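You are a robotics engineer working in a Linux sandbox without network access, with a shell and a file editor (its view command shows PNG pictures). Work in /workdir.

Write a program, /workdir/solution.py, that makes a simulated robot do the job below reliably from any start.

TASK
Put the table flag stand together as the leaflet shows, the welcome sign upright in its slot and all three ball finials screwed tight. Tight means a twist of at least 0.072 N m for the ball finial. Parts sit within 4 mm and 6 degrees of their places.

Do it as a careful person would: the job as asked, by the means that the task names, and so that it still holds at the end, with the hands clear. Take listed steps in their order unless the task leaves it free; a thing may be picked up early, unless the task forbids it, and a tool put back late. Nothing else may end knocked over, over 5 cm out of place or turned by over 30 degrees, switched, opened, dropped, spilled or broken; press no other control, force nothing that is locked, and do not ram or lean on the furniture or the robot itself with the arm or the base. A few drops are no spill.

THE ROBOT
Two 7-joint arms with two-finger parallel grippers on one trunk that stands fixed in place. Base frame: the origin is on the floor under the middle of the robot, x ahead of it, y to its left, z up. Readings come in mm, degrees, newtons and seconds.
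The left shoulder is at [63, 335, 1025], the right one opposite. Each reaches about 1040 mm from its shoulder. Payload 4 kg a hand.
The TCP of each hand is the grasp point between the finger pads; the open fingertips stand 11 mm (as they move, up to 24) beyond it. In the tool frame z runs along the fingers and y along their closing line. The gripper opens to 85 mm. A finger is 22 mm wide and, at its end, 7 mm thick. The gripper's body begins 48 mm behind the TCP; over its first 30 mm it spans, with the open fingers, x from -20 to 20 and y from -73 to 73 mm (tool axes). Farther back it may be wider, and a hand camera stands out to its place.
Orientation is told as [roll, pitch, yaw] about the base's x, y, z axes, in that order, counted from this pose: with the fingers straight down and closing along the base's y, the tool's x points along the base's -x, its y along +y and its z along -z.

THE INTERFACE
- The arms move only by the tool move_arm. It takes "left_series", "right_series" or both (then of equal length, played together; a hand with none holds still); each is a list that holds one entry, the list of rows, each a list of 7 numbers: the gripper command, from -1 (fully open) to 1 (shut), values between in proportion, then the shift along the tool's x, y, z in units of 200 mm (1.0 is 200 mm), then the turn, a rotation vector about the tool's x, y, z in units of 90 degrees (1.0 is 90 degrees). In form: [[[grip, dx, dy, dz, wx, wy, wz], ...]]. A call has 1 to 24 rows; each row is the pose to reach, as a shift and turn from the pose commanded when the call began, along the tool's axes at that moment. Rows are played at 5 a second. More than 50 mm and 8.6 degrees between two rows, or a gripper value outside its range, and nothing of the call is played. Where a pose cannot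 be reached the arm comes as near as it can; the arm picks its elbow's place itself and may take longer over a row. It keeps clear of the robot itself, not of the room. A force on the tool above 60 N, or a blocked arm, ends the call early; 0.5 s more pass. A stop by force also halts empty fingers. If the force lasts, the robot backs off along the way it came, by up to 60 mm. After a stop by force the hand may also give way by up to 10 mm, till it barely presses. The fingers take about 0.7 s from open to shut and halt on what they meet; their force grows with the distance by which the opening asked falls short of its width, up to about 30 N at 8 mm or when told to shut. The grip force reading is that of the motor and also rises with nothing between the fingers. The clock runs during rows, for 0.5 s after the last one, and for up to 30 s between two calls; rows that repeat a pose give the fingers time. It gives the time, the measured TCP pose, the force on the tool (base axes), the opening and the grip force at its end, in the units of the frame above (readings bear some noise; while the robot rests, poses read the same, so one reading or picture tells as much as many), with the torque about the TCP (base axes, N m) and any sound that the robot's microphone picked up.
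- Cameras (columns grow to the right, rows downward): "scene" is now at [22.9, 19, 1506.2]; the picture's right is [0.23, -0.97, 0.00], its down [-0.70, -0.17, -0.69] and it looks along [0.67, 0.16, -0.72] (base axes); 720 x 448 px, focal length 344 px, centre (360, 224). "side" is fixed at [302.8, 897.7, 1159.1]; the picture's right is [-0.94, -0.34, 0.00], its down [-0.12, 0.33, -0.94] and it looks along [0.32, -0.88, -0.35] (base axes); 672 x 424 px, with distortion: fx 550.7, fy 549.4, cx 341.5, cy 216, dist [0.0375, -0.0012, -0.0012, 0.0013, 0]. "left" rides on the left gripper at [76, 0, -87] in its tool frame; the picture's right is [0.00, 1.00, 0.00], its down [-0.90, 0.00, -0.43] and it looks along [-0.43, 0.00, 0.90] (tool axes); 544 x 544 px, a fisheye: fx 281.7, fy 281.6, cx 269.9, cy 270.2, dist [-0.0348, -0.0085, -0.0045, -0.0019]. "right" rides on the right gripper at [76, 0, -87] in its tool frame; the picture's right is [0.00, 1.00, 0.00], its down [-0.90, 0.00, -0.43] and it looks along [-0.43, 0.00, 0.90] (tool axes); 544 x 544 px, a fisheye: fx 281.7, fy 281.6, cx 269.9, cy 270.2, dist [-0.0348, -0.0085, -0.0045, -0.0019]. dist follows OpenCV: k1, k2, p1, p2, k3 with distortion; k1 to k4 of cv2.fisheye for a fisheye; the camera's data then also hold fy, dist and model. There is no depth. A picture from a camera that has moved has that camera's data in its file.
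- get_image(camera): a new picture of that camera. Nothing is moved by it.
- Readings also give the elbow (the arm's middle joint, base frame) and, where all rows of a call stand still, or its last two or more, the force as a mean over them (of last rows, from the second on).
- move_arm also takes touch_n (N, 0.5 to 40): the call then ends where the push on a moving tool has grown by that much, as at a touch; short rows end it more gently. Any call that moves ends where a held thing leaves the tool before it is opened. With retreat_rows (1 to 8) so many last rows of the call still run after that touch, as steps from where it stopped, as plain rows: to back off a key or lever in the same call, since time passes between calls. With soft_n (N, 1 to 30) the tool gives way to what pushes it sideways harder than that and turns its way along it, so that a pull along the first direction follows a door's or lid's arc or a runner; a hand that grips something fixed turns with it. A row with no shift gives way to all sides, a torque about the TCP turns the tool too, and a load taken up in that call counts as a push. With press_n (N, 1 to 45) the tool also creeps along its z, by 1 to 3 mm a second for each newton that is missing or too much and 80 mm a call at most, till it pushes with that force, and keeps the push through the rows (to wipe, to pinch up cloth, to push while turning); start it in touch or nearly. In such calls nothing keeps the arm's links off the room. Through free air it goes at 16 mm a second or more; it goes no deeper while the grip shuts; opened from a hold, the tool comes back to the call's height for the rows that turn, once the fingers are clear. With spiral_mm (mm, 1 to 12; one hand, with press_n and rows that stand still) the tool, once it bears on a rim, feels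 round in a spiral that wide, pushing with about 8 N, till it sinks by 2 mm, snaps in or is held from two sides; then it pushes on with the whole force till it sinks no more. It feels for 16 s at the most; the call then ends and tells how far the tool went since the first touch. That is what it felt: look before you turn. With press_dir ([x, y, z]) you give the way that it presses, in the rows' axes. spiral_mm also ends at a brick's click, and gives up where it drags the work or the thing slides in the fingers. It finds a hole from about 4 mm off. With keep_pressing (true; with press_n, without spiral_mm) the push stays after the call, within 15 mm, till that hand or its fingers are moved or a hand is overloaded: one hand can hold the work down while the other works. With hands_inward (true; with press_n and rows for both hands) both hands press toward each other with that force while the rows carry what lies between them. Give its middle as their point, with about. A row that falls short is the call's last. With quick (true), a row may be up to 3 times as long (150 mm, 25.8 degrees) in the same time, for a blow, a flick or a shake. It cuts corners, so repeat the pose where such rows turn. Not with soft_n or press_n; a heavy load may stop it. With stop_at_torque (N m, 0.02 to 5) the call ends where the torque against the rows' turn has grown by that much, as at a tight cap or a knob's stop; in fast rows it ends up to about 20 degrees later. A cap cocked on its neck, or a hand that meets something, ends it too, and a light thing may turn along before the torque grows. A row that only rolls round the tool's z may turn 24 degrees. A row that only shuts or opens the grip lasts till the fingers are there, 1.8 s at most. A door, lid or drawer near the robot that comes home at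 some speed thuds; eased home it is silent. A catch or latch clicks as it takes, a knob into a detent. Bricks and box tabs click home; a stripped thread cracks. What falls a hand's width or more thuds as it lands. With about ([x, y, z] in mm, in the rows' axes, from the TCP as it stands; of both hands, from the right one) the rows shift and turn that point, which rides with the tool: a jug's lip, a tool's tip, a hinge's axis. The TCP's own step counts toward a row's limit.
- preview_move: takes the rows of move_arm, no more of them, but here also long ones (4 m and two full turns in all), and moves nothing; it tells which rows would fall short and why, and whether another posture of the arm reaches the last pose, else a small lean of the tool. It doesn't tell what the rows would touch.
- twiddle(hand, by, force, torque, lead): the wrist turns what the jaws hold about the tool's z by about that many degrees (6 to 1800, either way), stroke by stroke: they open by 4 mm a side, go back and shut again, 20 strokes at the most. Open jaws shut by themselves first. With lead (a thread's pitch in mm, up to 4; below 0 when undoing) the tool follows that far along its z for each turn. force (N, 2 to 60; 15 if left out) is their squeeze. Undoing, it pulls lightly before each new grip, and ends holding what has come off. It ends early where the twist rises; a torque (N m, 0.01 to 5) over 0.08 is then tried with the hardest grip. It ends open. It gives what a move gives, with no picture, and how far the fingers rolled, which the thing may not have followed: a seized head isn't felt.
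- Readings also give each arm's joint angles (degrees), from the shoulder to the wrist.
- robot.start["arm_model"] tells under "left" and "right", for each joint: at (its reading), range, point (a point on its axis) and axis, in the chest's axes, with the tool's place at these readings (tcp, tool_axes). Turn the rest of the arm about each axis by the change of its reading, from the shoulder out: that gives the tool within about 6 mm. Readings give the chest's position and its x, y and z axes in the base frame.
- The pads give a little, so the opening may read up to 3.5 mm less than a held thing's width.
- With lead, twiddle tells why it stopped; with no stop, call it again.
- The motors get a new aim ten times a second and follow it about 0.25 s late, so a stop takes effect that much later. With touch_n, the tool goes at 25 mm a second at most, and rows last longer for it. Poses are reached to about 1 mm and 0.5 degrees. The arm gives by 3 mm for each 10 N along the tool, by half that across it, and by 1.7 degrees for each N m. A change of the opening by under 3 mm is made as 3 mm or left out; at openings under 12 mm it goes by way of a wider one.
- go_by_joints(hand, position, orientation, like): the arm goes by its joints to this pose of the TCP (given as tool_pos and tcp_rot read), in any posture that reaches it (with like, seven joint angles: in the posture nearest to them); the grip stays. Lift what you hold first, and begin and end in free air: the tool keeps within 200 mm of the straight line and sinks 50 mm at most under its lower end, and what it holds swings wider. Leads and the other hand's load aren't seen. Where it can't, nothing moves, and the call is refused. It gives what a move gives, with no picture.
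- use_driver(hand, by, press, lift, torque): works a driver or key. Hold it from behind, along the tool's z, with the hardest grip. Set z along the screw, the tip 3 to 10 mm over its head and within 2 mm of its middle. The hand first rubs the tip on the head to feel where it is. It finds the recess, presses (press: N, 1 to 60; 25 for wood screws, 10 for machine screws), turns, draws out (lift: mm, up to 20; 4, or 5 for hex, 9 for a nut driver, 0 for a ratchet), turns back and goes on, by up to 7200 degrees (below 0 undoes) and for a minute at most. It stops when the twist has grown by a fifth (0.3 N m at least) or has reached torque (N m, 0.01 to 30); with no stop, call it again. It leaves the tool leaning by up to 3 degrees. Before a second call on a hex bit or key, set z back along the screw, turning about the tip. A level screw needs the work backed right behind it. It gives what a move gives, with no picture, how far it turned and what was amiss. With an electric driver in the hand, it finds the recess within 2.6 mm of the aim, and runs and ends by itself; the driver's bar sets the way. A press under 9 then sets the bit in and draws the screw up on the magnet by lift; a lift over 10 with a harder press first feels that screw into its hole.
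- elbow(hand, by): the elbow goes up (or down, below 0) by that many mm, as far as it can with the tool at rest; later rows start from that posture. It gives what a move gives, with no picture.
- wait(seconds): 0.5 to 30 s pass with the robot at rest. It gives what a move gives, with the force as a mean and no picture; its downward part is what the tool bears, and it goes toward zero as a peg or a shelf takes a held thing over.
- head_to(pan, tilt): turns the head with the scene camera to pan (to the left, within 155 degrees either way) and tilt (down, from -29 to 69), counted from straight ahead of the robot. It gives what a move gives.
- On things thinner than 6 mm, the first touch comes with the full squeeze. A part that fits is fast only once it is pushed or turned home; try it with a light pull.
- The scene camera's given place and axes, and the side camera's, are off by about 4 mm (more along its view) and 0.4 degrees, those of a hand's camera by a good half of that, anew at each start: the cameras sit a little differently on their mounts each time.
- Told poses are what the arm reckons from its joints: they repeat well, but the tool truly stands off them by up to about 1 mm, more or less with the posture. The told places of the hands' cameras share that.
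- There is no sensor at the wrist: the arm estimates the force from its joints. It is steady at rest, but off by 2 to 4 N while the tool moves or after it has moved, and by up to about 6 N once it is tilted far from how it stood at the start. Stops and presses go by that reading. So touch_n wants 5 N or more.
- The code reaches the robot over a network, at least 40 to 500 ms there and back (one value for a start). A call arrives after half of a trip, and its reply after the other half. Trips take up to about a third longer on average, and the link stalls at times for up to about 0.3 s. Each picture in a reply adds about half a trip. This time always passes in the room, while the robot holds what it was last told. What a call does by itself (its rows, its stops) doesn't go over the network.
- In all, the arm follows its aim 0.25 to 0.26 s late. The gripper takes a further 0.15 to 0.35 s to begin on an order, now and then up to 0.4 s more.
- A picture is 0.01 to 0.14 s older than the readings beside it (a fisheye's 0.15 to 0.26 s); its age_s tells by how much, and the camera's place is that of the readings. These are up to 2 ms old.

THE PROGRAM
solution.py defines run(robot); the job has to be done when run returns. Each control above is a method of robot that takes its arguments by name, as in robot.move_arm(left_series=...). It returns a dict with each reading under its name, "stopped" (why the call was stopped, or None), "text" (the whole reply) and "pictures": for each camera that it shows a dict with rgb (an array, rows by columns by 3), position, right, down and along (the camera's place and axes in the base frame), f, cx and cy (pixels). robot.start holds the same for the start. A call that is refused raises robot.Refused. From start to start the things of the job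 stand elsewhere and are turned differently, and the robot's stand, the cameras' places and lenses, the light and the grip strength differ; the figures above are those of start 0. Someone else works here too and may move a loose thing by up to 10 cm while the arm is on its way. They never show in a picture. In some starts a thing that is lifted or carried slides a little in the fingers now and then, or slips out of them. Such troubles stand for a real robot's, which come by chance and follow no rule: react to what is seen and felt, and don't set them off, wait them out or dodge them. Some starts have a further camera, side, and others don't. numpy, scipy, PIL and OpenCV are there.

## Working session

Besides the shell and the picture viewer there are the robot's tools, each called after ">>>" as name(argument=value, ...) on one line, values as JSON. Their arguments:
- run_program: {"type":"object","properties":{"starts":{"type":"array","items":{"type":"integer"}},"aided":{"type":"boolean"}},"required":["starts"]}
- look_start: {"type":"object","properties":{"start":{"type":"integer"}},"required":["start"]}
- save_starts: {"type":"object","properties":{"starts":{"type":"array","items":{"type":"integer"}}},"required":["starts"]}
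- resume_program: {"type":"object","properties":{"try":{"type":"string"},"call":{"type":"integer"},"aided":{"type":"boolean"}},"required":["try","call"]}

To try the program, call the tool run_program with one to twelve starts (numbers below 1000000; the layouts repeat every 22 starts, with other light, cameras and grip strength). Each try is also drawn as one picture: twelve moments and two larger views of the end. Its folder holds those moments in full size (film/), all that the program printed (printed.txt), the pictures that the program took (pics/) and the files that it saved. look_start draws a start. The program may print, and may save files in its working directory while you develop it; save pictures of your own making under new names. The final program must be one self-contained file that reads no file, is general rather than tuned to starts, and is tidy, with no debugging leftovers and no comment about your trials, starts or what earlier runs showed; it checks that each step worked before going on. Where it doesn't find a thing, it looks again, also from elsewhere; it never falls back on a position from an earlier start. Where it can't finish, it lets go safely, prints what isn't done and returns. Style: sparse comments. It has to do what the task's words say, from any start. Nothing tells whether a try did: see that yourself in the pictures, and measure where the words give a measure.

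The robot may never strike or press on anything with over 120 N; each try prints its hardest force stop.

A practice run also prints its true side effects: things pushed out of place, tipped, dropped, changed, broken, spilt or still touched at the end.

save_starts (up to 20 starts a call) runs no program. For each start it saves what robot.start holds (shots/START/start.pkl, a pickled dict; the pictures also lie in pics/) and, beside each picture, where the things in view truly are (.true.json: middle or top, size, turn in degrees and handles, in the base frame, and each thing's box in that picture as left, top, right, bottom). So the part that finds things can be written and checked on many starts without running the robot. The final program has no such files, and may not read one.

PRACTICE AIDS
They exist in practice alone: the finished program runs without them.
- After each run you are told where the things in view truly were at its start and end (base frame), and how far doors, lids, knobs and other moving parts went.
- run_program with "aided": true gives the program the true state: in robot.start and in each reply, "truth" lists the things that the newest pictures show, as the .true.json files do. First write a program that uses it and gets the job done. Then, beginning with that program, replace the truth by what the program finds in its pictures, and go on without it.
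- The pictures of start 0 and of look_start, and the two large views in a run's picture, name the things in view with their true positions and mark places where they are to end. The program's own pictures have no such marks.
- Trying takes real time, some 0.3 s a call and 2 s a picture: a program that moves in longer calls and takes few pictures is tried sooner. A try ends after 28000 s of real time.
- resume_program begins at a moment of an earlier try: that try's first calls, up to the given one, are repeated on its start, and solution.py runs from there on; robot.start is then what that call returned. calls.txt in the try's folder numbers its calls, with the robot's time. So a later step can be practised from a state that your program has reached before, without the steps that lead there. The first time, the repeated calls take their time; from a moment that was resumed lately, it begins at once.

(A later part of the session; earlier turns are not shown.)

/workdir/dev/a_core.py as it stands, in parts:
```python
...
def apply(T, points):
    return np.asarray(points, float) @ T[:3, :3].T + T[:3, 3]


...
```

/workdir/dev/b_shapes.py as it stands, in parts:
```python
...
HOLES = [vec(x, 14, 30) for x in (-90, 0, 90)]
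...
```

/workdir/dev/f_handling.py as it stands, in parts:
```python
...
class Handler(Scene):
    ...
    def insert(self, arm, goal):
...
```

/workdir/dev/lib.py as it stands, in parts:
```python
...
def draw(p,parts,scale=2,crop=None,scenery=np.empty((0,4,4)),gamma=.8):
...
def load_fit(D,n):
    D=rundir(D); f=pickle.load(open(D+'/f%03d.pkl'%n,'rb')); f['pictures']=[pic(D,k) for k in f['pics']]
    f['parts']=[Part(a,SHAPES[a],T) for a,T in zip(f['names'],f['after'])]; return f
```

```bash
cd /workdir/dev && cat g_job.py x_hooks.py x_job.py x_survey.py build.sh lib.py show.py tplan.py tsearch.py
```

```text
# ----------------------------------------------------------------- the job

PITCH = 0.82
THREAD = 5.0
FLIP = rot(X, 180)


def top_of(mast):
    return mast.shape.corners[:, 2].max()


class Job(Handler):
    def slot_goal(self):
        return Goal(self.base, [pose(SLOT - 8 * Z, rot(Z, turn)) for turn in (0, 180)], 0, 8,
                    SLOT + grid((-48, 48), (0,), (0,)))

    def hole_goal(self, hole):
        return Goal(self.base, [pose(hole - 21 * Z, rot(Z, roll)) for roll in ROLLS], 0, 21, [hole])

    def sleeve_goal(self, mast):
        along = heading(mast.T[:3, :3].T @ self.base.T[:3, 0])
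        turns = np.repeat(np.arange(-75, 76, 15), 2)
        seats = [pose((0, 0, top_of(mast) - 34.6), rot(Z, along + turn) @ (FLIP if i % 2 else UPRIGHT))
                 for i, turn in enumerate(turns)]
        return Goal(mast, seats, (turns != 0) + np.abs(turns) / 20, 62, [top_of(mast) * Z])

    def stud_goal(self, mast):
        return Goal(mast, [pose((top_of(mast) - 2) * Z, rot(Z, roll)) for roll in ROLLS], 0, 2, [top_of(mast) * Z])

    def mast_in(self, hole):
        spot = apply(self.base.T, hole - 21 * Z)
        return next((mast for mast in self.masts if mast.host is self.base and norm(mast.T[:3, 3] - spot) < 10), None)

    def on(self, host, candidates):
        return next((part for part in candidates if part.host is host and host), None)

    def mount(self, candidates, make_goal):
        """Puts one of the loose candidates in its seat."""
        arm = next((arm for arm in self.arms if arm.load), None)
        if arm and (arm.load not in candidates or self.daring > 1):
            self.put_down(arm, Goal(None, *self.free_spots(arm.load), 15))
        if not any(arm.load for arm in self.arms):
            loose = [part for part in candidates if not part.host]
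            known = [part for part in loose if part.local is not None]
            direct = (part for part in known if len(known) > 1 and self.plan(part, make_goal()))
            self.fetch(next(direct, (known or loose)[0]), make_goal())
        self.insert(next(arm for arm in self.arms if arm.load), make_goal())

    def inspect(self, mast, pictures):
        """Fits a mast and what it carries to the pictures."""
        parts = [mast, *self.guests(mast)]
        fit(parts, [self.prior(part) for part in parts], pictures, self.scenery(*parts))
        for part in parts:
            if presence(part, pictures, self.scenery(part)) < 0.2:
                raise Trouble(f"the {part.name} has moved")

    def shaft_grips(self, arm, mast, turn=0.0, keep_clear=NOTHING):
        """Paths that take a mast by its shaft from the side and turn it, as (cost, path), the best first."""
        foot = mast.T[:3, 3]
        heights = np.arange(46, top_of(mast) - 75, 6.0)
        ways = grid(np.arange(-100, 101, 8.0), (70, 80, 88), heights)
        T = np.array([backed(pose(apply(mast.T, height * Z), tool_down(way, lean)), 13) for way, lean, height in ways])
        arcs = np.stack([turned(np.eye(4), rot(Z, k * turn), foot) @ T for k in np.linspace(0, 1, 5)], 1)
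        stations = np.concatenate([with_retreat(T), arcs[:, 1:-1], with_retreat(arcs[:, -1])], 1)
        cost = arm.strain(stations).max(1) + np.abs(ways[:, 1] - 80) / 15 + np.abs(ways[:, 2] - 56) / 20
        near = self.ranked(cost, 400)
        riders = self.guests(mast)
        cost = (cost[near] + crowding(with_retreat(T[near]), 26, np.concatenate([NOTHING] + [p.boxes for p in riders]))
                + crowding(stations[near], 26, np.concatenate([SURROUNDS, self.scenery(mast, *riders), keep_clear])))
        return [(cost[i], arcs[near[i]]) for i in self.ranked(cost, 30)]

    def hold(self, arm, mast, path):
        self.approach(arm, path, 26)
        before = apply(inv(mast.T), backed(path[0], -13)[:3, 3])
        self.inspect(mast, [self.snap(arm)])
        shift = (apply(mast.T, before) - backed(path[0], -13)[:3, 3]) * (1, 1, 0)
        self.close_in(arm, shifted(path[0], shift), 12)
        self.inspect(mast, [self.snap(arm)])

    def flag_error(self, flag, offset=0.0):
        return wrap(heading(self.base.T[:3, 0]) + offset - heading(flag.T[:3, 0]))

    def turn_mast(self, arm, mast, degrees):
        start, n = arm.T, int(abs(degrees) / 4) + 1
        axis = backed(start, -13)[:3, 3]
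        arm.play([(turned(start, rot(Z, degrees * (i + 1) / n), axis), 1.0) for i in range(n)])
        mast.T = mast.T @ pose(R=rot(Z, degrees))
        self.inspect(mast, [self.snap(arm)])

    def aim(self, flag, offset=0.0, tolerance=2.0):
        """Turns the flag's mast until the flag points along the base, or offset degrees off that."""
        mast = flag.host
        for _ in range(6):
            self.inspect(mast, self.close_ups(flag))
            error = self.flag_error(flag, offset)
            if abs(error) < tolerance:
                return
            arm, path, turn = self.turning_plan(mast, error)
            self.park(arm.other)
            self.hold(arm, mast, path)
            self.turn_mast(arm, mast, turn)
            self.let_go(arm)
        raise Trouble(f"the {flag.name} doesn't point the right way")

    def turning_plan(self, mast, error):
        for turn in (error, error / 2, error / 3, error / 5):
            options = [(cost, arm, path) for arm in self.arms for cost, path in self.shaft_grips(arm, mast, turn)]
            for i in self.ranked(np.array([option[0] for option in options]), 30):
                _, arm, path = options[i]
                if self.can_follow(arm, [backed(path[0], AWAY), *path, backed(path[-1], AWAY)]):
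                    return arm, path, turn
        raise Trouble("there is no grasp to turn the mast")

    @staticmethod
    def stroke(centre, axis, way, lean, sweep):
        """Tool poses that hold the ball at a lean and swing clockwise round its axis."""
        ways = way + np.linspace(sweep / 2, -sweep / 2, int(np.ceil(sweep / 7.5)) + 1)
        return np.array([backed(pose(centre, swing(Z, axis) @ tool_down(w, lean)), 16) for w in ways])

    def screwing_plan(self, finial):
        """The hand that turns the finial with its stroke, and the other's path to the shaft."""
        mast, centre = finial.host, apply(finial.T, BALL * Z)
        boxes = np.concatenate([SURROUNDS, self.scenery(finial, mast)])
        options = []
        for arm in self.arms:
            for side, lean, sweep in grid((-30, -15, 0, 15, 30), (18, 25, 32, 40), (60, 90, 120, 150)):
                shape = heading(centre - arm.chain.shoulder) + side, lean, sweep
                arc = self.stroke(centre, Z, *shape)[::2]
                stations = np.concatenate([arc, with_retreat(arc[0]), with_retreat(arc[-1])])
                cost = arm.strain(stations).max() / 2 + lean / 20 + 400 / sweep + abs(side) / 40
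                if np.isfinite(cost):
                    options.append((cost + crowding(stations[None], 30, boxes)[0], arm, shape, stations))
        for i in self.ranked(np.array([option[0] for option in options]), 25):
            _, arm, shape, stations = options[i]
            if self.can_follow(arm, [backed(stations[0], AWAY), *stations[:-8]]):
                swept = np.concatenate([placed(T, hand_boxes(30)) for T in stations[::2]])
                swept[:, 3, :3] += 8
                for _, path in self.shaft_grips(arm.other, mast, 0, swept)[:10]:
                    if self.can_follow(arm.other, [backed(path[0], AWAY), path[0]]):
                        return arm, shape, path[:1]
        raise Trouble("there is no way to turn the finial")

    def tighten(self, finial):
        """Turns the finial down its thread, and on until the pads slip, while the other hand holds the mast."""
        mast = finial.host
        self.inspect(mast, self.close_ups(finial, (35,)))
        arm, shape, path = self.screwing_plan(finial)
        self.park(arm)
        self.hold(arm.other, mast, path)
        sweep = shape[2]

        def arc(sunk=0.0):
            return self.stroke(apply(finial.T, (BALL - sunk) * Z), mast.T[:3, 2], *shape)

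        self.approach(arm, arc()[::3], 30)
        self.inspect(mast, [self.snap(arm), self.snap(arm.other)])
        self.close_in(arm, arc()[0], 18)
        arm.open_to(30)
        heights = [self.finial_height(finial, arm.other)]
        seated = top_of(mast) - 2 - THREAD
        for _ in range(14):
            for i in range(int(np.ceil(360 / sweep))):
                poses = arc(min(PITCH * sweep * i / 360, max(0, heights[-1] - seated)))
                arm.play([(poses[0], grip_for(30))] + [(T, 1.0) for T in poses])
                if not 14 < arm.opening < 21:
                    raise Trouble("the finial isn't between the fingers")
                arm.play([(arm.T, grip_for(30))] + [(T, grip_for(30)) for T in poses[-2::-1]])
            heights.append(self.finial_height(finial, arm.other))
            if heights[-1] < seated + 1 and heights[-2] - heights[-1] < PITCH / 3:
                self.tight.add(finial)
                break
            if len(heights) > 3 and heights[-4] - heights[-1] < PITCH / 2:
                break
        self.let_go(arm)
        self.park(arm)
        self.let_go(arm.other)
        if finial not in self.tight:
            raise Trouble("the finial doesn't go down its thread")

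    def finial_height(self, finial, arm):
        pictures, mast = [self.snap(arm)], finial.host
        fit([finial], [(finial.T, vec(0.5, 0.5, 3, 0.5, 0.5, 0))], pictures, self.scenery(finial), (5, 3, 2, 2), 0)
        return finial.local[2, 3]

    def steps(self):
        """What is still to do, in the leaflet's order, as (description, action) lists of equal rank."""
        left, middle, right = masts = [self.mast_in(hole) for hole in HOLES]
        if self.sign.host is not self.base:
            return [("put the sign in its slot", lambda: self.mount([self.sign], self.slot_goal))]
        todo = [("set a mast", lambda i=i: self.mount(self.masts[:1] if i == 1 else self.masts[1:],
                                                      lambda: self.hole_goal(HOLES[i])))
                for i in (0, 2, 1) if not masts[i]]
        if todo:
            return todo
        for flag in self.flags:
            if flag.host in masts and flag not in self.aimed and not self.on(flag.host, self.finials):
                return [(f"turn the {flag.name}", lambda: (self.aim(flag, tolerance=4), self.aimed.add(flag)))]
        todo = [(f"put the {self.flags[i].name} on", lambda i=i: self.mount([self.flags[i]], lambda: self.sleeve_goal(masts[i])))
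                for i in (2, 0, 1) if self.flags[i].host is not masts[i]]
        if todo:
            return todo
        for mast in (left, right, middle):
            finial = self.on(mast, self.finials)
            if finial not in self.tight and mast is right and abs(self.flag_error(self.flags[1])) < 25:
                back = 40 * np.sign(self.base.T[0, 1])
                return [("turn the red flag aside", lambda: self.aim(self.flags[1], back, 10))]
            if not finial:
                return [("put a finial on", lambda: self.mount(self.finials, lambda: self.stud_goal(mast)))]
            if finial not in self.tight:
                return [("screw a finial tight", lambda: self.tighten(finial))]
        return [(f"turn the {flag.name}", lambda flag=flag: (self.aim(flag), self.straight.add(flag)))
                for flag in self.flags[::-1] if flag not in self.straight]

    def recover(self):
        """Gets the hands out of the work after a failed step, and looks again."""
        for arm in sorted(self.arms, key=lambda arm: -arm.T[2, 3]):
            if arm.load:
                try:
                    arm.feel(shifted(arm.T, 30 * Z), 10)
                    self.fit_load(arm, [self.snap(arm)])
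                except Trouble:
                    arm.load.hand_to(None)
                    self.let_go(arm)
            else:
                self.let_go(arm)
        self.survey()

    def assemble(self):
        self.tight, self.aimed, self.straight = set(), set(), set()
        failures = 0
        self.survey()
        while failures < 6:
            try:
                self.daring = 0.3 * failures
                if failures:
                    self.recover()
                if self.base.local is None:
                    self.find(self.base)
                todo = self.steps()
                if not todo:
                    return True
                description, action = todo[failures // 2 % len(todo)]
                action()
                failures = 0
            except (Trouble, self.robot.Refused) as trouble:
                print(f"Could not {description}: {trouble}")
                failures += 1
        return False


def run(robot):
    job = Job(robot)
    done = job.assemble()
    for arm in job.arms:
        job.park(arm)
    print("The flag stand is together." if done else f"Not done: {job.steps()[0][0]}, and what follows it.")


import pickle, time, traceback
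np.set_printoptions(precision=1, suppress=True, linewidth=170)
TRUTH = {}
T0 = time.process_time()
def log(*a):
    print('%6.0f' % SC[0].now['clock'], *a, flush=True)
SC = []
_init = Scene.__init__
def init(s, robot):
    SC.append(s); s.count = 0
    get = robot.get_image
    def get_image(**k):
        r = get(**k); s.truth = r.get('truth') or []; s.raw = r['pictures'][k['camera']]; return r
    robot.get_image = get_image
    _init(s, robot)
Scene.__init__ = init
_snap = Scene.snap
def snap(s, arm):
    p = _snap(s, arm); s.count += 1; p.n = s.count; p.side = arm.side; p.truth = s.truth
    cv2.imwrite('p%03d.jpg' % p.n, s.raw['rgb'][..., ::-1], [cv2.IMWRITE_JPEG_QUALITY, 97, cv2.IMWRITE_JPEG_SAMPLING_FACTOR, cv2.IMWRITE_JPEG_SAMPLING_FACTOR_444])
    pickle.dump(dict(pic={k: v for k, v in s.raw.items() if k != 'rgb'}, side=arm.side, tool=p.tool, blockers=p.blockers, camera=s.cameras.get(arm), truth=s.truth,
                     parts=[(q.name, None if q.local is None else q.T) for q in s.parts], now={k: v for k, v in s.now.items() if k not in ('pictures', 'text', 'truth', 'arm_model')}), open('p%03d.pkl' % p.n, 'wb'))
    return p
Scene.snap = snap
def versus(part, truth):
    ts = [t for t in truth if t['name'] == part.name.replace('base', 'flag stand base')]
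    if part.local is None: return 'NONE'
    if not ts: return ''
    t = min(ts, key=lambda t: norm(part.middle - t['centre']))
    yaw = heading(-part.T[:3, 2] if 'finial' in part.name else part.T[:3, 0])
    return 'err %s yaw %.0f/%.0f tilt %.0f/%s' % (part.middle - t['centre'], yaw, t['yaw'], angle(part.T[:3, 2], Z), t['tilt'])
_examine = Scene.examine
def examine(s, part):
    r = _examine(s, part); log('examine', part.name, r, 'p%d' % s.count, part.middle, versus(part, s.truth)); return r
Scene.examine = examine

_fit = fit
FITS = []
def fit(parts, priors, pictures, scenery, *a, **k):
    before = [p.T for p in parts]
    seen, matched = _fit(parts, priors, pictures, scenery, *a, **k)
    if parts[0].name:
        FITS.append(dict(clock=SC[0].now['clock'], pics=[p.n for p in pictures], names=[p.name for p in parts], before=before, after=[p.T for p in parts], priors=priors, scenery=scenery, seen=seen, matched=matched))
        pickle.dump(FITS[-1], open('f%03d.pkl' % len(FITS), 'wb'))
        SC[0].note = 'f%d p%s ' % (len(FITS), ','.join(str(p.n) for p in pictures)) + '; '.join('%s %s d%s %s' % (p.name[:6], ' '.join('%d/%d' % (m, s) for m, s in zip(matched[i], seen[i])), p.middle - apply(before[i], p.shape.middle), versus(p, pictures[-1].truth + pictures[0].truth)) for i, p in enumerate(parts))
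    return seen, matched
def hook(cls, name, before=None, after=None):
    f = getattr(cls, name)
    def g(s, *a, **k):
        if before: log(name, before(s, *a, **k))
        r = f(s, *a, **k)
        if after: log(' ' + name, after(s, r, *a, **k))
        return r
    setattr(cls, name, g)
hook(Scene, 'survey', lambda s: '', lambda s, r: [p.name for p in s.parts if p.local is None])
hook(Handler, 'pick', lambda s, p, a, g, T: '%s %s w%.0f lean %.0f %s' % (p.name, a.side, g.width, angle(T[:3, 2], -Z), T[:3, 3]))
hook(Handler, 'close_in', None, lambda s, r, a, T, *x: '%s open %.1f off %s F %s | %s' % (a.side, a.opening, a.T[:3, 3] - T[:3, 3], s.now[a.side + '_wrist_force'], s.note))
hook(Handler, 'fit_load', None, lambda s, r, *a: s.note)
hook(Handler, 'carry', None, lambda s, r, a, g: '%s seat %d lean %.0f' % (r, s.seat, angle(a.T[:3, 2], -Z)))
hook(Handler, 'confirm', None, lambda s, r, *a: s.note)
hook(Handler, 'set_aside', lambda s, p, *a: p.name, lambda s, r, *a: r)
hook(Goal, 'offset', None, lambda s, r, *a: np.array(r))
hook(Job, 'inspect', None, lambda s, r, *a: s.note)
hook(Job, 'turn_mast', lambda s, a, m, d: '%s %.0f' % (a.side, d))
hook(Job, 'screwing_plan', None, lambda s, r, *a: (r[0].side, np.array(r[1])))
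hook(Job, 'finial_height', None, lambda s, r, f, a: '%.2f %s' % (r - top_of(f.host), s.note))
hook(Job, 'recover', lambda s: '')
_missing = Scene.missing
def missing(s, pictures):
    r = _missing(s, pictures)
    if r: log('missing', [p.name for p in r])
    return r
Scene.missing = missing
_call = Rig.call
def call(s, name, **k):
    try: r = _call(s, name, **k)
    except s.robot.Refused as e:
        log('REFUSED', name, e); raise
    odd = {a: b for a, b in r.items() if a not in ('text', 'pictures', 'truth', 'clock', 'taken') and not a.startswith(('left_', 'right_', 'chest', 'head')) and 'allow a turn' not in a and b is not None}
    if odd: log('  !', name, str(odd)[:150])
    return r
Rig.call = call
_run = run
def run(robot):
    try: _run(robot)
    finally:
        s = SC[0]; log('cpu %.0f pictures %d' % (time.process_time() - T0, s.count))

def run(robot):
    s = Scene(robot); s.survey(); truth = robot.start['truth'] + [t for i in range(1, s.count + 1) for t in pickle.load(open('p%03d.pkl' % i, 'rb'))['truth']]
    pickle.dump(dict(parts=[(q.name, q.local) for q in s.parts], cameras={a.side: v for a, v in s.cameras.items()}, truth=truth), open('state.pkl', 'wb'))
    for p in s.parts[1:]:
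        if p.local is None or min(norm(p.middle - t['centre']) for t in truth if p.name in t['name']) > 3.5: log(p.name, versus(p, truth))
    log('cpu', time.process_time() - T0, s.count)
cd /workdir/dev; cat a_core.py b_boxes.py b_shapes.py c_vision.py d_motion.py e_scene.py f_handling.py g_job.py > ../solution.py
if [ "$1" != clean ]; then cat x_hooks.py x_job.py $1 >> ../solution.py; fi
python -c "exec(open('/workdir/solution.py').read())"
import sys,glob,pickle,time,os
for f in ('a_core','b_boxes','b_shapes','c_vision','d_motion','e_scene','f_handling','g_job'):
    exec(compile(open(f'/workdir/dev/{f}.py').read(),f'/workdir/dev/{f}.py','exec'))
np.set_printoptions(precision=2,suppress=True,linewidth=170)
START=pickle.load(open('/workdir/shots/0/start.pkl','rb'))
class FakeRobot:
    def __init__(s,now): s.start=dict(now); s.start.setdefault('arm_model',START['arm_model'])
def load_pic(f):
    d=pickle.load(open(f,'rb')); rig=Rig(FakeRobot(d['now'])); a=rig.arms[d['side']=='right']
    p=Picture(d['pic'],a.T,np.concatenate([a.boxes(),a.other.boxes()])); p.side=d['side']; p.name=f; p.opening=a.opening; p.truth=d['truth']; p.raw=d['pic']['rgb']
    return p
NOTHING=np.empty((0,4,4))
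def load_run(D,pat='survey',offsets=None):
    if offsets is None and os.path.exists(D+'/offs.pkl'): offsets=pickle.load(open(D+'/offs.pkl','rb'))
    ps=[load_pic(f) for f in sorted(glob.glob(D+f'/snap*{pat}*.pkl'))]
    sv=ps if pat=='survey' else [p for p in ps if 'survey' in p.name] or load_run(D)
    for s in HANDS:
        wood=np.median(np.vstack([p.table_tones() for p in sv if p.side==s]),0)
        for p in ps:
            if p.side==s: p.wood=wood; p.develop(wood,np.zeros(3) if offsets is None else offsets[s])
    return ps
RUNS=['/workdir/runs/019_start0']+sorted(glob.glob('/workdir/runs/020_*'))
def draw(p,parts,scale=2,crop=None,scenery=np.empty((0,4,4)),gamma=.8):
    im=cv2.resize(np.uint8(255*(p.raw[...,::-1]/255.)**gamma),None,fx=scale,fy=scale,interpolation=cv2.INTER_CUBIC)
    for part in parts:
        r=edges(p,part,np.concatenate([scenery,p.blockers]+[o.boxes for o in parts if o is not part]),2)
        for uv,s,o in zip(p.project(r[:,:3]),r[:,7],r[:,6]):
            cv2.circle(im,tuple(np.int32(((uv+.5)*scale-.5)*16)),12,(0,255,0) if s>.5 and abs(o)<1 else (255,0,255),-1,cv2.LINE_AA,4)
    if crop:
        c,h=crop; uv=np.int32(np.clip(p.project(c),h,544-h)*scale); h=int(h*scale); im=im[uv[1]-h:uv[1]+h,uv[0]-h:uv[0]+h]
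    return im
def tile(ims,cols,out='/tmp/m.png'):
    h=max(i.shape[0] for i in ims);w=max(i.shape[1] for i in ims)
    o=np.zeros((h*((len(ims)+cols-1)//cols),w*cols,3),np.uint8)
    for k,i in enumerate(ims): o[h*(k//cols):h*(k//cols)+i.shape[0],w*(k%cols):w*(k%cols)+i.shape[1]]=i
    cv2.imwrite(out,o)
SHAPES={'leaflet':LEAFLET,'base':BASE,'welcome sign':SIGN,'tall mast':TALL_MAST,'short mast':SHORT_MAST,'pink flag':PINK_FLAG,'red flag':RED_FLAG,'white flag':WHITE_FLAG,'ball finial':FINIAL,'sign holder':SIGN_HOLDER,'mast holder':MAST_HOLDER,'flag holder':FLAG_HOLDER}
def rundir(r): return r if os.path.isdir(r) else glob.glob('/workdir/runs/'+r+'*')[0]
def cams(D):
    c={}
    for f in sorted(glob.glob(D+'/p0[0-3]*.pkl')):
        d=pickle.load(open(f,'rb'))
        if d['camera'] is not None: c[d['side']]=d['camera']
    return c
def pic(D,n):
    D=rundir(D); d=pickle.load(open(D+'/p%03d.pkl'%n,'rb')); raw=cv2.imread(D+'/p%03d.jpg'%n)[...,::-1]
    p=Picture({**d['pic'],'rgb':raw},d['tool'],d['blockers']); p.raw=raw; p.n=n; p.side=d['side']; p.truth=d['truth']; p.now=d['now']
    p.parts=[Part(a,SHAPES[a],T) for a,T in d['parts']]
    cam=d['camera'] or cams(D).get(d['side'])
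    if cam is None: cam=(np.median(p.table_tones(),0),np.zeros(3))
    p.develop(*cam); return p
def load_fit(D,n):
    D=rundir(D); f=pickle.load(open(D+'/f%03d.pkl'%n,'rb')); f['pictures']=[pic(D,k) for k in f['pics']]
    f['parts']=[Part(a,SHAPES[a],T) for a,T in zip(f['names'],f['after'])]; return f
from lib import *
# show.py run half fN fN pN ...
D=sys.argv[1]; h=int(sys.argv[2]); ims=[]; size=int(os.environ.get('S',380))
for a in sys.argv[3:]:
    if a[0]=='f':
        f=load_fit(D,int(a[1:])); q=f['parts'][-1]; c=q.T[:3,3]*.6+.4*q.middle
        ims+=[draw(p,f['parts'],size/2/h,(c,h),f['scenery']) for p in f['pictures']]
    else:
        p=pic(D,int(a[1:])); ims.append(draw(p,[q for q in p.parts if q.local is not None and 'holder' not in q.name] if a[0]=='p' else [],size/544))
tile(ims,int(os.environ.get('C',4)))
from lib import *
def desc(plan,part):
    arm,g,T,seat=plan
    return '%s w%.0f lean%.0f'%(arm.side[0],g.width,angle(T[:3,2],-Z))
def load_job(D):
    j=Job(FakeRobot(START)); j.cameras={1:1}
    for n,T in pickle.load(open(D+'/found.pkl','rb')):
        p=[p for p in j.parts if p.name==n.replace('flag stand ','') and p.local is None][0]; p.T=T
    return j
def mount(j,cands,goal,out):
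    for p in cands:
        if p.host: continue
        plan=j.plan(p,goal)
        if plan: out.append(p.name[:4]+':'+desc(plan,p)+('/%d'%(15*(plan[3]//2)-75) if 'flag' in p.name else '')); break
    else:
        p=[p for p in cands if not p.host][0]; plan=j.plan(p,Goal(None,*j.free_spots(p),15))
        out.append('!!'+p.name[:4]+(':aside '+desc(plan,p) if plan else ':NONE')); plan=[0,0,0,10 if 'flag' in p.name else 0]
    p.host=goal.host; p.local=goal.seats[10 if 'flag' in p.name else plan[3]]
    return p
if __name__=='__main__':
  for D in RUNS[int(sys.argv[1]):int(sys.argv[2])]:
    j=load_job(D); out=[]; t0=time.time()
    mount(j,[j.sign],j.slot_goal(),out)
    for i in (0,2,1): mount(j,j.masts[:1] if i==1 else j.masts[1:],j.hole_goal(HOLES[i]),out)
    ms=[j.mast_in(h) for h in HOLES]
    for i in (2,0,1): mount(j,[j.flags[i]],j.sleeve_goal(ms[i]),out)
    for i in (0,2,1):
        if i==2:
            b=40*np.sign(j.base.T[0,1]); a,path,turn=j.turning_plan(ms[1],b); out.append('turn%.0f'%turn); ms[1].T=ms[1].T@pose(R=rot(Z,b))
        f=mount(j,j.finials,j.stud_goal(ms[i]),out)
        try: a,sh,path=j.screwing_plan(f); out.append('[%s %.0f/%.0f]'%(a.side[0],sh[1],sh[2]))
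        except Trouble: out.append('!!NOSCREW')
    print(D[-2:],'%.0fs'%(time.time()-t0),'|'.join(out),flush=True)
from lib import *
ORDER=(('leaflet',LEAFLET,1),('flag stand base',BASE,1),('welcome sign',SIGN,1),('tall mast',TALL_MAST,1),('short mast',SHORT_MAST,2),('pink flag',PINK_FLAG,1),('red flag',RED_FLAG,1),('white flag',WHITE_FLAG,1),('ball finial',FINIAL,3),('flag holder',FLAG_HOLDER,1))
for D in RUNS[int(sys.argv[1]):int(sys.argv[2])]:
    ps=load_run(D); tr=ps[-1].truth; rng=np.random.default_rng(0); parts=[]; t0=time.time(); out=[]
    for name,shape,count in ORDER:
        sc=np.concatenate([NOTHING]+[p.boxes for p in parts])
        res=search(shape,ps,sc,rng,count)
        if len(res)<count: out.append('!!MISSING')
        for k,(q,T) in enumerate(res[:count]):
            P=Part(name,shape,T); parts.append(P)
            t=min([t for t in tr if t['name']==name],key=lambda t:norm(P.middle-t['centre']))
            yaw=heading(-T[:3,2] if 'finial' in name else T[:3,0]); dy=wrap(yaw-t['yaw'])
            if 'sign' in name or 'mast h' in name: dy=wrap(2*dy)/2
            if name.endswith('mast'): dy=0
            e=norm(P.middle-t['centre'])
            if name=='leaflet': e=norm(apply(T,(0,96,133))-t['centre'])
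            out.append('%s%s%.0f/%.0f/%.0f'%('!!' if e>5 or abs(dy)>8 else '',''.join(w[0] for w in name.split()),q*100,e,dy))
        out[-1]+='(%.0f)'%(100*res[count][0] if len(res)>count else 0)
        for n,sh,h in (('sign holder',SIGN_HOLDER,'welcome sign'),('mast holder',MAST_HOLDER,'short mast')):
            if h==name:
                t=[t for t in tr if t['name']==n][0]; parts.append(Part(n,sh,pose((*t['centre'][:2],740),rot(Z,t['yaw']+90*('mast' in n)))))
    print(D[-2:],'%.0fs'%(time.time()-t0),*out)
    pickle.dump([(p.name,p.T) for p in parts],open(D+'/found.pkl','wb'))
```

```bash
cd /workdir && ls runs/024*/ | head -30 && ls runs/024*/ | wc -l && head -c 9000 runs/024*/printed.txt
```

```text
calls.txt
f001.pkl
f002.pkl
f003.pkl
f004.pkl
f005.pkl
f006.pkl
f007.pkl
f008.pkl
f009.pkl
f010.pkl
f011.pkl
f012.pkl
f013.pkl
f014.pkl
f015.pkl
f016.pkl
f017.pkl
f018.pkl
f019.pkl
f020.pkl
f021.pkl
f022.pkl
f023.pkl
f024.pkl
f025.pkl
f026.pkl
f027.pkl
f028.pkl
f029.pkl
653
     0 survey 
    83 missing ['welcome sign', 'tall mast', 'short mast', 'short mast', 'pink flag', 'red flag', 'white flag', 'ball finial', 'ball finial', 'ball finial']
   102 examine red flag True p14 [ 641.2 -216.7  765.2] err [-0.8  0.3 -1.8] yaw -60/-60 tilt 0/0
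   130 examine white flag True p16 [562.    7.7 769. ] err [1.  0.7 2. ] yaw -6/-6 tilt 0/0
   130  survey []
   150 examine welcome sign True p18 [593.1 195.6 766.6] err [ 1.1 -0.4  0.6] yaw -87/-87 tilt 2/0
   150 pick welcome sign left w4 lean 2 [592.4 195.8 792.6]
   167  close_in left open 4.0 off [ 0.2  0.4 -0.1] F [1.2, 0.6, 0.6] | f1 p19 welcom 66/86 d[0.5 0.  0. ] err [ 1.6 -0.4  0.6] yaw -87/-87 tilt 2/0
   170  fit_load f3 p20 welcom 26/45 d[0.9 1.2 0.1] err [  0.7   1.5 -10.7] yaw -82/-87 tilt 69/2
   173  carry True seat 0 lean 1
   202  fit_load f5 p21,22,23 base 163/242 126/248 56/199 d[-0.6 -0.1 -0. ] err [ 1.5  1.2 -0.5] yaw -95/-95 tilt 0/0; welcom 51/89 43/82 11/43 d[ 0.9  0.8 -0.5] err [ 0.6  1.1 -1. ] yaw -95/-95 tilt 2/1
   207  fit_load f7 p24,25 base 162/234 66/185 d[ 0.1  0.2 -0.4] err [ 1.6  1.4 -0.9] yaw -95/-95 tilt 0/0; welcom 53/88 8/14 d[-0.3 -1.3 -0.5] err [ 1.1  2.  -2.4] yaw -95/-95 tilt 0/1
   207  offset [ 0.8 -0.4  1.2]
   215  offset [ 0.8 -1.7  1. ]
   215  confirm f8 p26,27 base 203/281 69/211 d[-0.3 -0.3  0.1] err [ 1.3  1.1 -0.8] yaw -95/-95 tilt 0/0; welcom 39/57 20/32 d[-0.5  0.3 -1.6] err [ 0.3  1.  -2.4] yaw -95/-95 tilt 1/0
   239 examine short mast True p29 [673.3 410.  813.8] err [ 1.3 -0.  -2.2] yaw 158/0 tilt 0/0
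   239 pick short mast left w12 lean 45 [671.9 419.8 813.2]
   262  close_in left open 12.0 off [ 0.  -0.  -0.8] F [0.9, 0.2, -0.5] | f9 p30 short  75/111 d[-0.8 -1.5  0. ] err [ 0.5 -1.5 -2.2] yaw 158/0 tilt 0/0
   265  fit_load f11 p31 short  16/72 d[ 0.3 -0.5  2.4] err [  2.5 -12.5 -14.2] yaw -179/0 tilt 74/0
   274  carry True seat 22 lean 43
   286  fit_load f13 p32,33,34 base 177/302 123/209 115/209 d[-0.3 -1.3  0.9] err [ 1.  -0.2  0.2] yaw -95/-95 tilt 0/0; short  22/86 3/75 3/74 d[ 0.  -0.2 -0.5] err [  0.7  -0.4 -26.4] yaw -115/76 tilt 52/2
   292  fit_load f15 p35,36 base 171/271 91/211 d[1.8 0.1 0.7] err [2.7 0.3 0.8] yaw -95/-95 tilt 0/0; short  30/108 3/85 d[-1.2  0.2  1.4] err [ 5.9 -0.6 -7.2] yaw -118/76 tilt 41/1
   292  offset [1.4 7.5 0.7]
   301  offset [ 1.1 -0.4  0.8]
   301  confirm f16 p37,38 base 169/270 99/187 d[-0.4 -0.5 -0. ] err [ 2.2 -0.4  0.7] yaw -95/-95 tilt 0/0; short  73/110 37/84 d[-0.5 -0.5 -0.4] err [ 1.3 -0.9 -0.5] yaw -125/76 tilt 1/0
   331 examine short mast True p40 [742.2 411.2 814.3] err [ 0.2  0.2 -1.7] yaw 172/0 tilt 1/0
   331 pick short mast left w12 lean 45 [732.9 407.5 813.7]
   351  close_in left open 12.0 off [-0.1 -0.3  0.1] F [-1.3, 0.8, -0.3] | f17 p41 short  65/111 d[ 2.1 -0.7  0. ] err [ 2.3 -0.5 -1.7] yaw 172/0 tilt 0/0
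   354  fit_load f19 p42 short  21/81 d[0.5 0.7 2.2] err [  9.    4.1 -14.6] yaw 140/0 tilt 75/0
   361  carry True seat 15 lean 43
   380  fit_load f21 p43,44,45 base 164/261 55/131 48/131 d[-0.3  0.3 -0.2] err [ 1.9 -0.1  0.4] yaw -95/-95 tilt 0/0; short  31/114 10/35 21/72 d[ 0.5 -0.3  0.1] err [ -0.   -0.4 -12.7] yaw 130/-42 tilt 3/2
   386  fit_load f23 p46,47 base 160/270 21/108 d[ 0.4 -0.4 -0.4] err [ 2.4 -0.4 -0. ] yaw -95/-95 tilt 0/0; short  41/75 24/60 d[ 1.6 -0.5  4.2] err [ 0.1 -0.7 -0.7] yaw 130/-41 tilt 0/1
   386  offset [0.4 6.7 0.2]
   395  offset [ 0.8 -0.9  0.6]
   395  confirm f24 p48,49 base 155/271 27/120 d[-0.4 -0.   0.2] err [ 2.2 -0.5  0.3] yaw -95/-95 tilt 0/0; short  74/111 36/84 d[-0.3  0.5 -0.7] err [ 0.9 -0.8 -0.9] yaw 130/-41 tilt 1/0
   426 examine tall mast True p51 [811.8 411.8 832.3] err [-0.2  0.8 -0.7] yaw 55/0 tilt 0/0
   426 pick tall mast left w12 lean 45 [805.4 419.4 814.2]
   439  close_in left open 11.6 off [ 0.5 -0.2 -0.7] F [0.5, 0.5, -0.4] | f25 p52 tall m 62/114 d[ 1.2 -2.1  0. ] err [ 1.  -1.3 -0.7] yaw 55/0 tilt 0/0
   442  fit_load f27 p53 tall m 15/58 d[1.1 0.  0.3] err [ 20.9 -24.4 -13.1] yaw 46/0 tilt 72/0
   449  carry True seat 12 lean 43
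   465  fit_load f29 p54,55,56 base 190/320 81/138 39/137 d[0.9 0.  0.9] err [ 3.1 -0.5  1.2] yaw -95/-95 tilt 0/0; tall m 16/78 22/61 18/59 d[ 0.4  0.5 -0.6] err [  0.2   0.1 -11.7] yaw 84/29 tilt 3/2
   468   ! move_arm {'stopped': "stopped in row 4 (left hand): the force on the tool changed by as much as was asked; the commanded pose now lies on the row's line, as fa
   470   ! move_arm {'stopped': "stopped in row 2 (left hand): the force on the tool changed by as much as was asked; the commanded pose now lies on the row's line, as fa
   472  fit_load f31 p57,58 base 195/338 45/144 d[ 0.6 -0.2 -0.2] err [ 3.7 -0.3  1. ] yaw -95/-95 tilt 0/0; tall m 24/98 5/83 d[ 0.7  0.7 -0.7] err [ 19.1  -5.2 -19.4] yaw 83/30 tilt 49/2
   472  offset [ 1.7 21.6  1.7]
   472  offset [ 1.7 21.6  1.7]
   475  carry False seat 12 lean 44
   477  fit_load f33 p59,60 base 202/328 41/140 d[-0.1  0.1  0.1] err [3.4 0.3 1.2] yaw -95/-95 tilt 0/0; tall m 38/128 4/93 d[-0.3  0.8  2.9] err [ 28.2  -9.6 -25.8] yaw 82/30 tilt 40/2
   480   ! move_arm {'stopped': "stopped in row 3 (left hand): the force on the tool changed by as much as was asked; the commanded pose now lies on the row's line, as fa
   482   ! move_arm {'stopped': "stopped in row 3 (left hand): the force on the tool changed by as much as was asked; the commanded pose now lies on the row's line, as fa
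   484  fit_load f35 p61,62 base 197/340 47/131 d[ 0.2 -0.2 -0.1] err [3.5 0.2 1.1] yaw -95/-95 tilt 0/0; tall m 30/82 23/54 d[-1.8  0.9  0. ] err [-2.1  0.  -8.2] yaw 85/30 tilt 2/2
   484  offset [ 1.2 22.4  0.4]
   484  offset [ 1.2 22.4  0.4]
   487  carry False seat 12 lean 43
   489  fit_load f37 p63,64 base 193/330 42/144 d[ 0.  -0.5 -0.1] err [ 3.4 -0.5  1. ] yaw -95/-95 tilt 0/0; tall m 40/120 5/84 d[-0.6  0.9  1.8] err [ 13.4  -5.2 -15.9] yaw 80/29 tilt 54/2
   492   ! move_arm {'stopped': "stopped in row 3 (left hand): the force on the tool changed by as much as was asked; the commanded pose now lies on the row's line, as fa
   494   ! move_arm {'stopped': "stopped in row 3 (left hand): the force on the tool changed by as much as was asked; the commanded pose now lies on the row's line, as fa
   496  fit_load f39 p65,66 base 201/338 39/142 d[0.2 0.6 0. ] err [3.5 0.4 1.1] yaw -95/-95 tilt 0/0; tall m 26/102 5/80 d[-1.7  1.2  1.7] err [ 17.4  -6.6 -19.6] yaw 81/29 tilt 48/2
   496  offset [ 1.4 23.1  0.6]
   496  offset [ 1.4 23.1  0.6]
   499  carry False seat 12 lean 43
   501  fit_load f41 p67,68 base 201/329 47/143 d[-0.2  0.2 -0.1] err [3.3 0.4 1.1] yaw -95/-95 tilt 0/0; tall m 34/134 6/83 d[-0.4  0.5  1.1] err [  7.5  -3.3 -21.5] yaw 80/29 tilt 53/2
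   504   ! move_arm {'stopped': "stopped in row 3 (left hand): the force on the tool changed by as much as was asked; the commanded pose now lies on the row's line, as fa
   506   ! move_arm {'stopped': "stopped in row 4 (left hand): the force on the tool changed by as much as was asked; the commanded pose now lies on the row's line, as fa
   509  fit_load f43 p69,70 base 208/340 49/134 d[-0.  -0.3  0.1] err [3.3 0.3 1.2] yaw -95/-95 tilt 0/0; tall m 29/81 23/57 d[-0.8  0.3  0. ] err [-0.9  0.2 -9.6] yaw 85/29 tilt 0/1
   509  offset [ 1.3 23.   1. ]
   509  offset [ 1.3 23.   1. ]
   511  carry False seat 12 lean 44
   514  fit_load f45 p71,72 base 196/333 46/142 d[0.2 0.1 0. ] err [3.4 0.2 1.2] yaw -95/-95 tilt 0/0; tall m 33/129 4/91 d[-0.3  0.9  1.5] err [ 16.8  -5.9 -24.1] yaw 82/29 tilt 47/2
   516   ! move_arm {'stopped': "stopped in row 4 (left hand): the force on the tool changed by as much as was asked; the commanded pose now lies on the row's line, as fa
   518   ! move_arm {'stopped': "stopped in row 3 (left hand): the force on the tool changed by as much as was asked; the commanded pose now lies on the row's line, as fa
   521  fit_load f47 p73,74 base 204/341 40/142 d[ 0.2 -0.1 -0.1] err [3.5 0.3 1.1] yaw -95/-95 tilt 0/0; tall m 34/95 4/84 d[0.1 0.7 1.1] err [ 17.5  -6.3 -12.4] yaw 80/29 tilt 54/1
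   521  offset [ 1.2 22.8  1.1]
   521  offset [ 1.2 22.8  1.1]
   523  carry False seat 12 lean 43
   526  fit_load f49 p75,76 base 217/349 46/142 d[-0.2 -0.1 -0. ] err [3.3 0.2 1.2] yaw -95/-95 tilt 0/0; tall m 36/85 16/51 d[-2.2  0.9 -0.3] err [-1.  0.  3.] yaw 85/29 tilt 1/2
   529   ! move_arm {'stopped': "stopped in row 3 (left hand): the force on the tool changed by as much as was asked; the commanded pose now lies on the row's line, as fa
   530   ! move_arm {'stopped': "stopped in row 3 (left hand): the force on the tool changed by as much as was asked; the commanded pose now lies on the row's line, as fa
   533  fit_load f51 p77,78 base 208/343 47/134 d[ 0.5  0.1 -0. ] err [3.6 0.4 1.1] yaw -95/-95 tilt 0/0; tall m 32/80 26/57 d[-1.9  0.9  0.1] err [-1.8  0.1 -8.9] yaw 85/29 tilt 2/2
   533  offset [ 1.7 22.4  0.7]
   533  offset [ 1.7 22.4  0.7]
   536  carry False seat 12 lean 44
   538  fit_load f53 p79,80 base 215/350 46/142
```

View /workdir/start0/pics/000_scene.png

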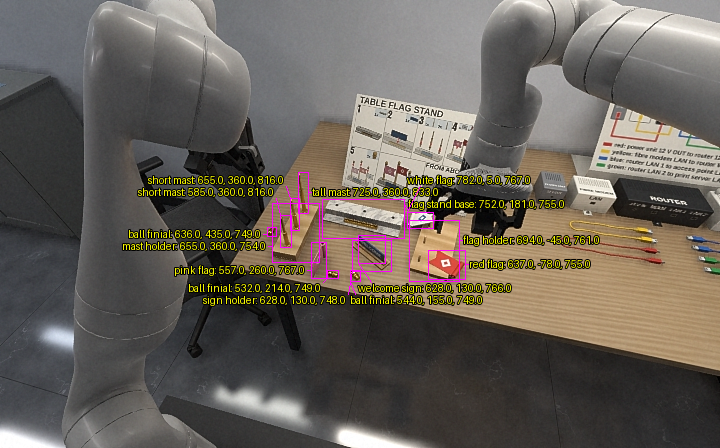

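```bash
cd /workdir/dev && S=544 C=3 python show.py 024 150 r53 r54 r55 r56 r57 r59
```

```text
(no output)
```

View /tmp/m.png

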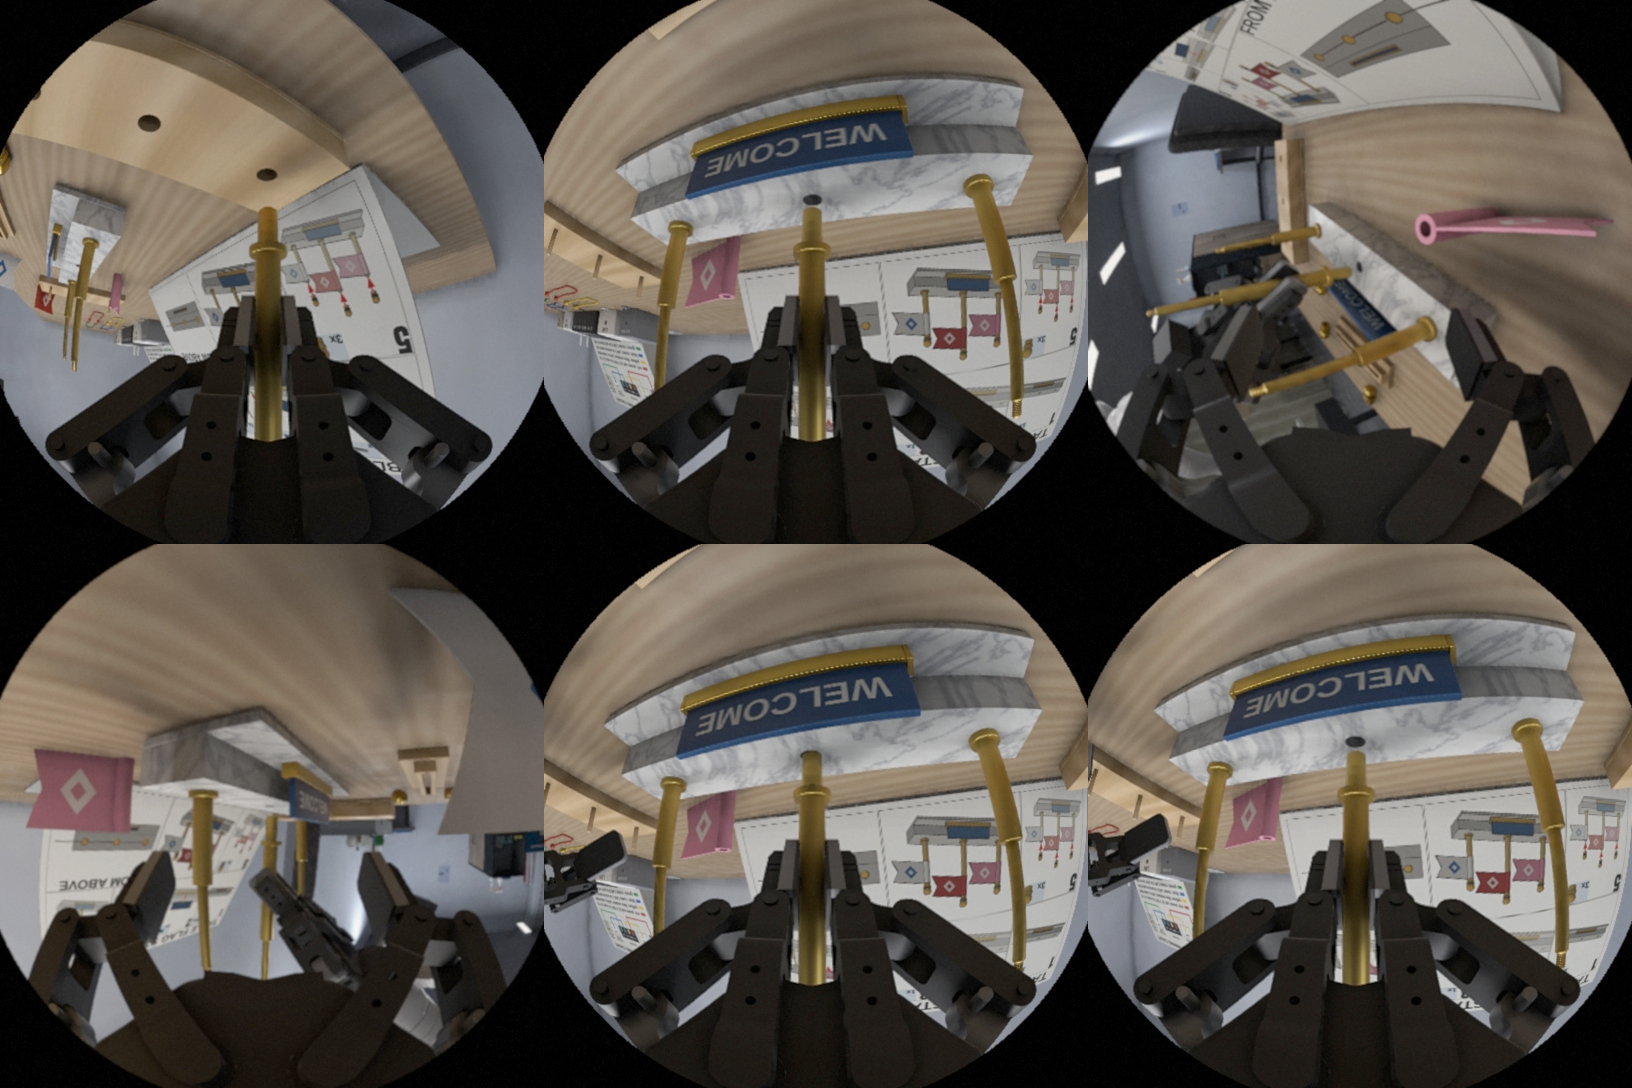

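```bash
cd /workdir/dev && cat > /tmp/z.py <<'E'
import sys; sys.path.insert(0,'/workdir/dev')
from lib import *
ims=[]
for n in (31,33):
    f=load_fit('024',n); p=f['pictures'][0]; b=f['parts'][0]
    print([ (t['name'],t['centre'],t['yaw'],t.get('tilt')) for t in p.truth if 'base' in t['name'] or 'tall' in t['name']])
    ims.append(draw(p,f['parts'],8,(apply(b.T,HOLES[1]),45),f['scenery']))
f=load_fit('024',33); p=f['pictures'][0]
im=draw(p,f['parts'],3,None,f['scenery'])[200:200+620,100:1540]
a=np.hstack(ims); cv2.imwrite('/tmp/m.png',np.vstack([a,im]))
E
python /tmp/z.py
```

```text
[('flag stand base', [712.0, 164.0, 755.0], -95.0, 0), ('tall mast', [729.0, 162.0, 855.0], 30.0, 2)]
[('flag stand base', [712.0, 164.0, 755.0], -95.0, 0), ('tall mast', [731.0, 163.0, 863.0], 30.0, 2)]
```

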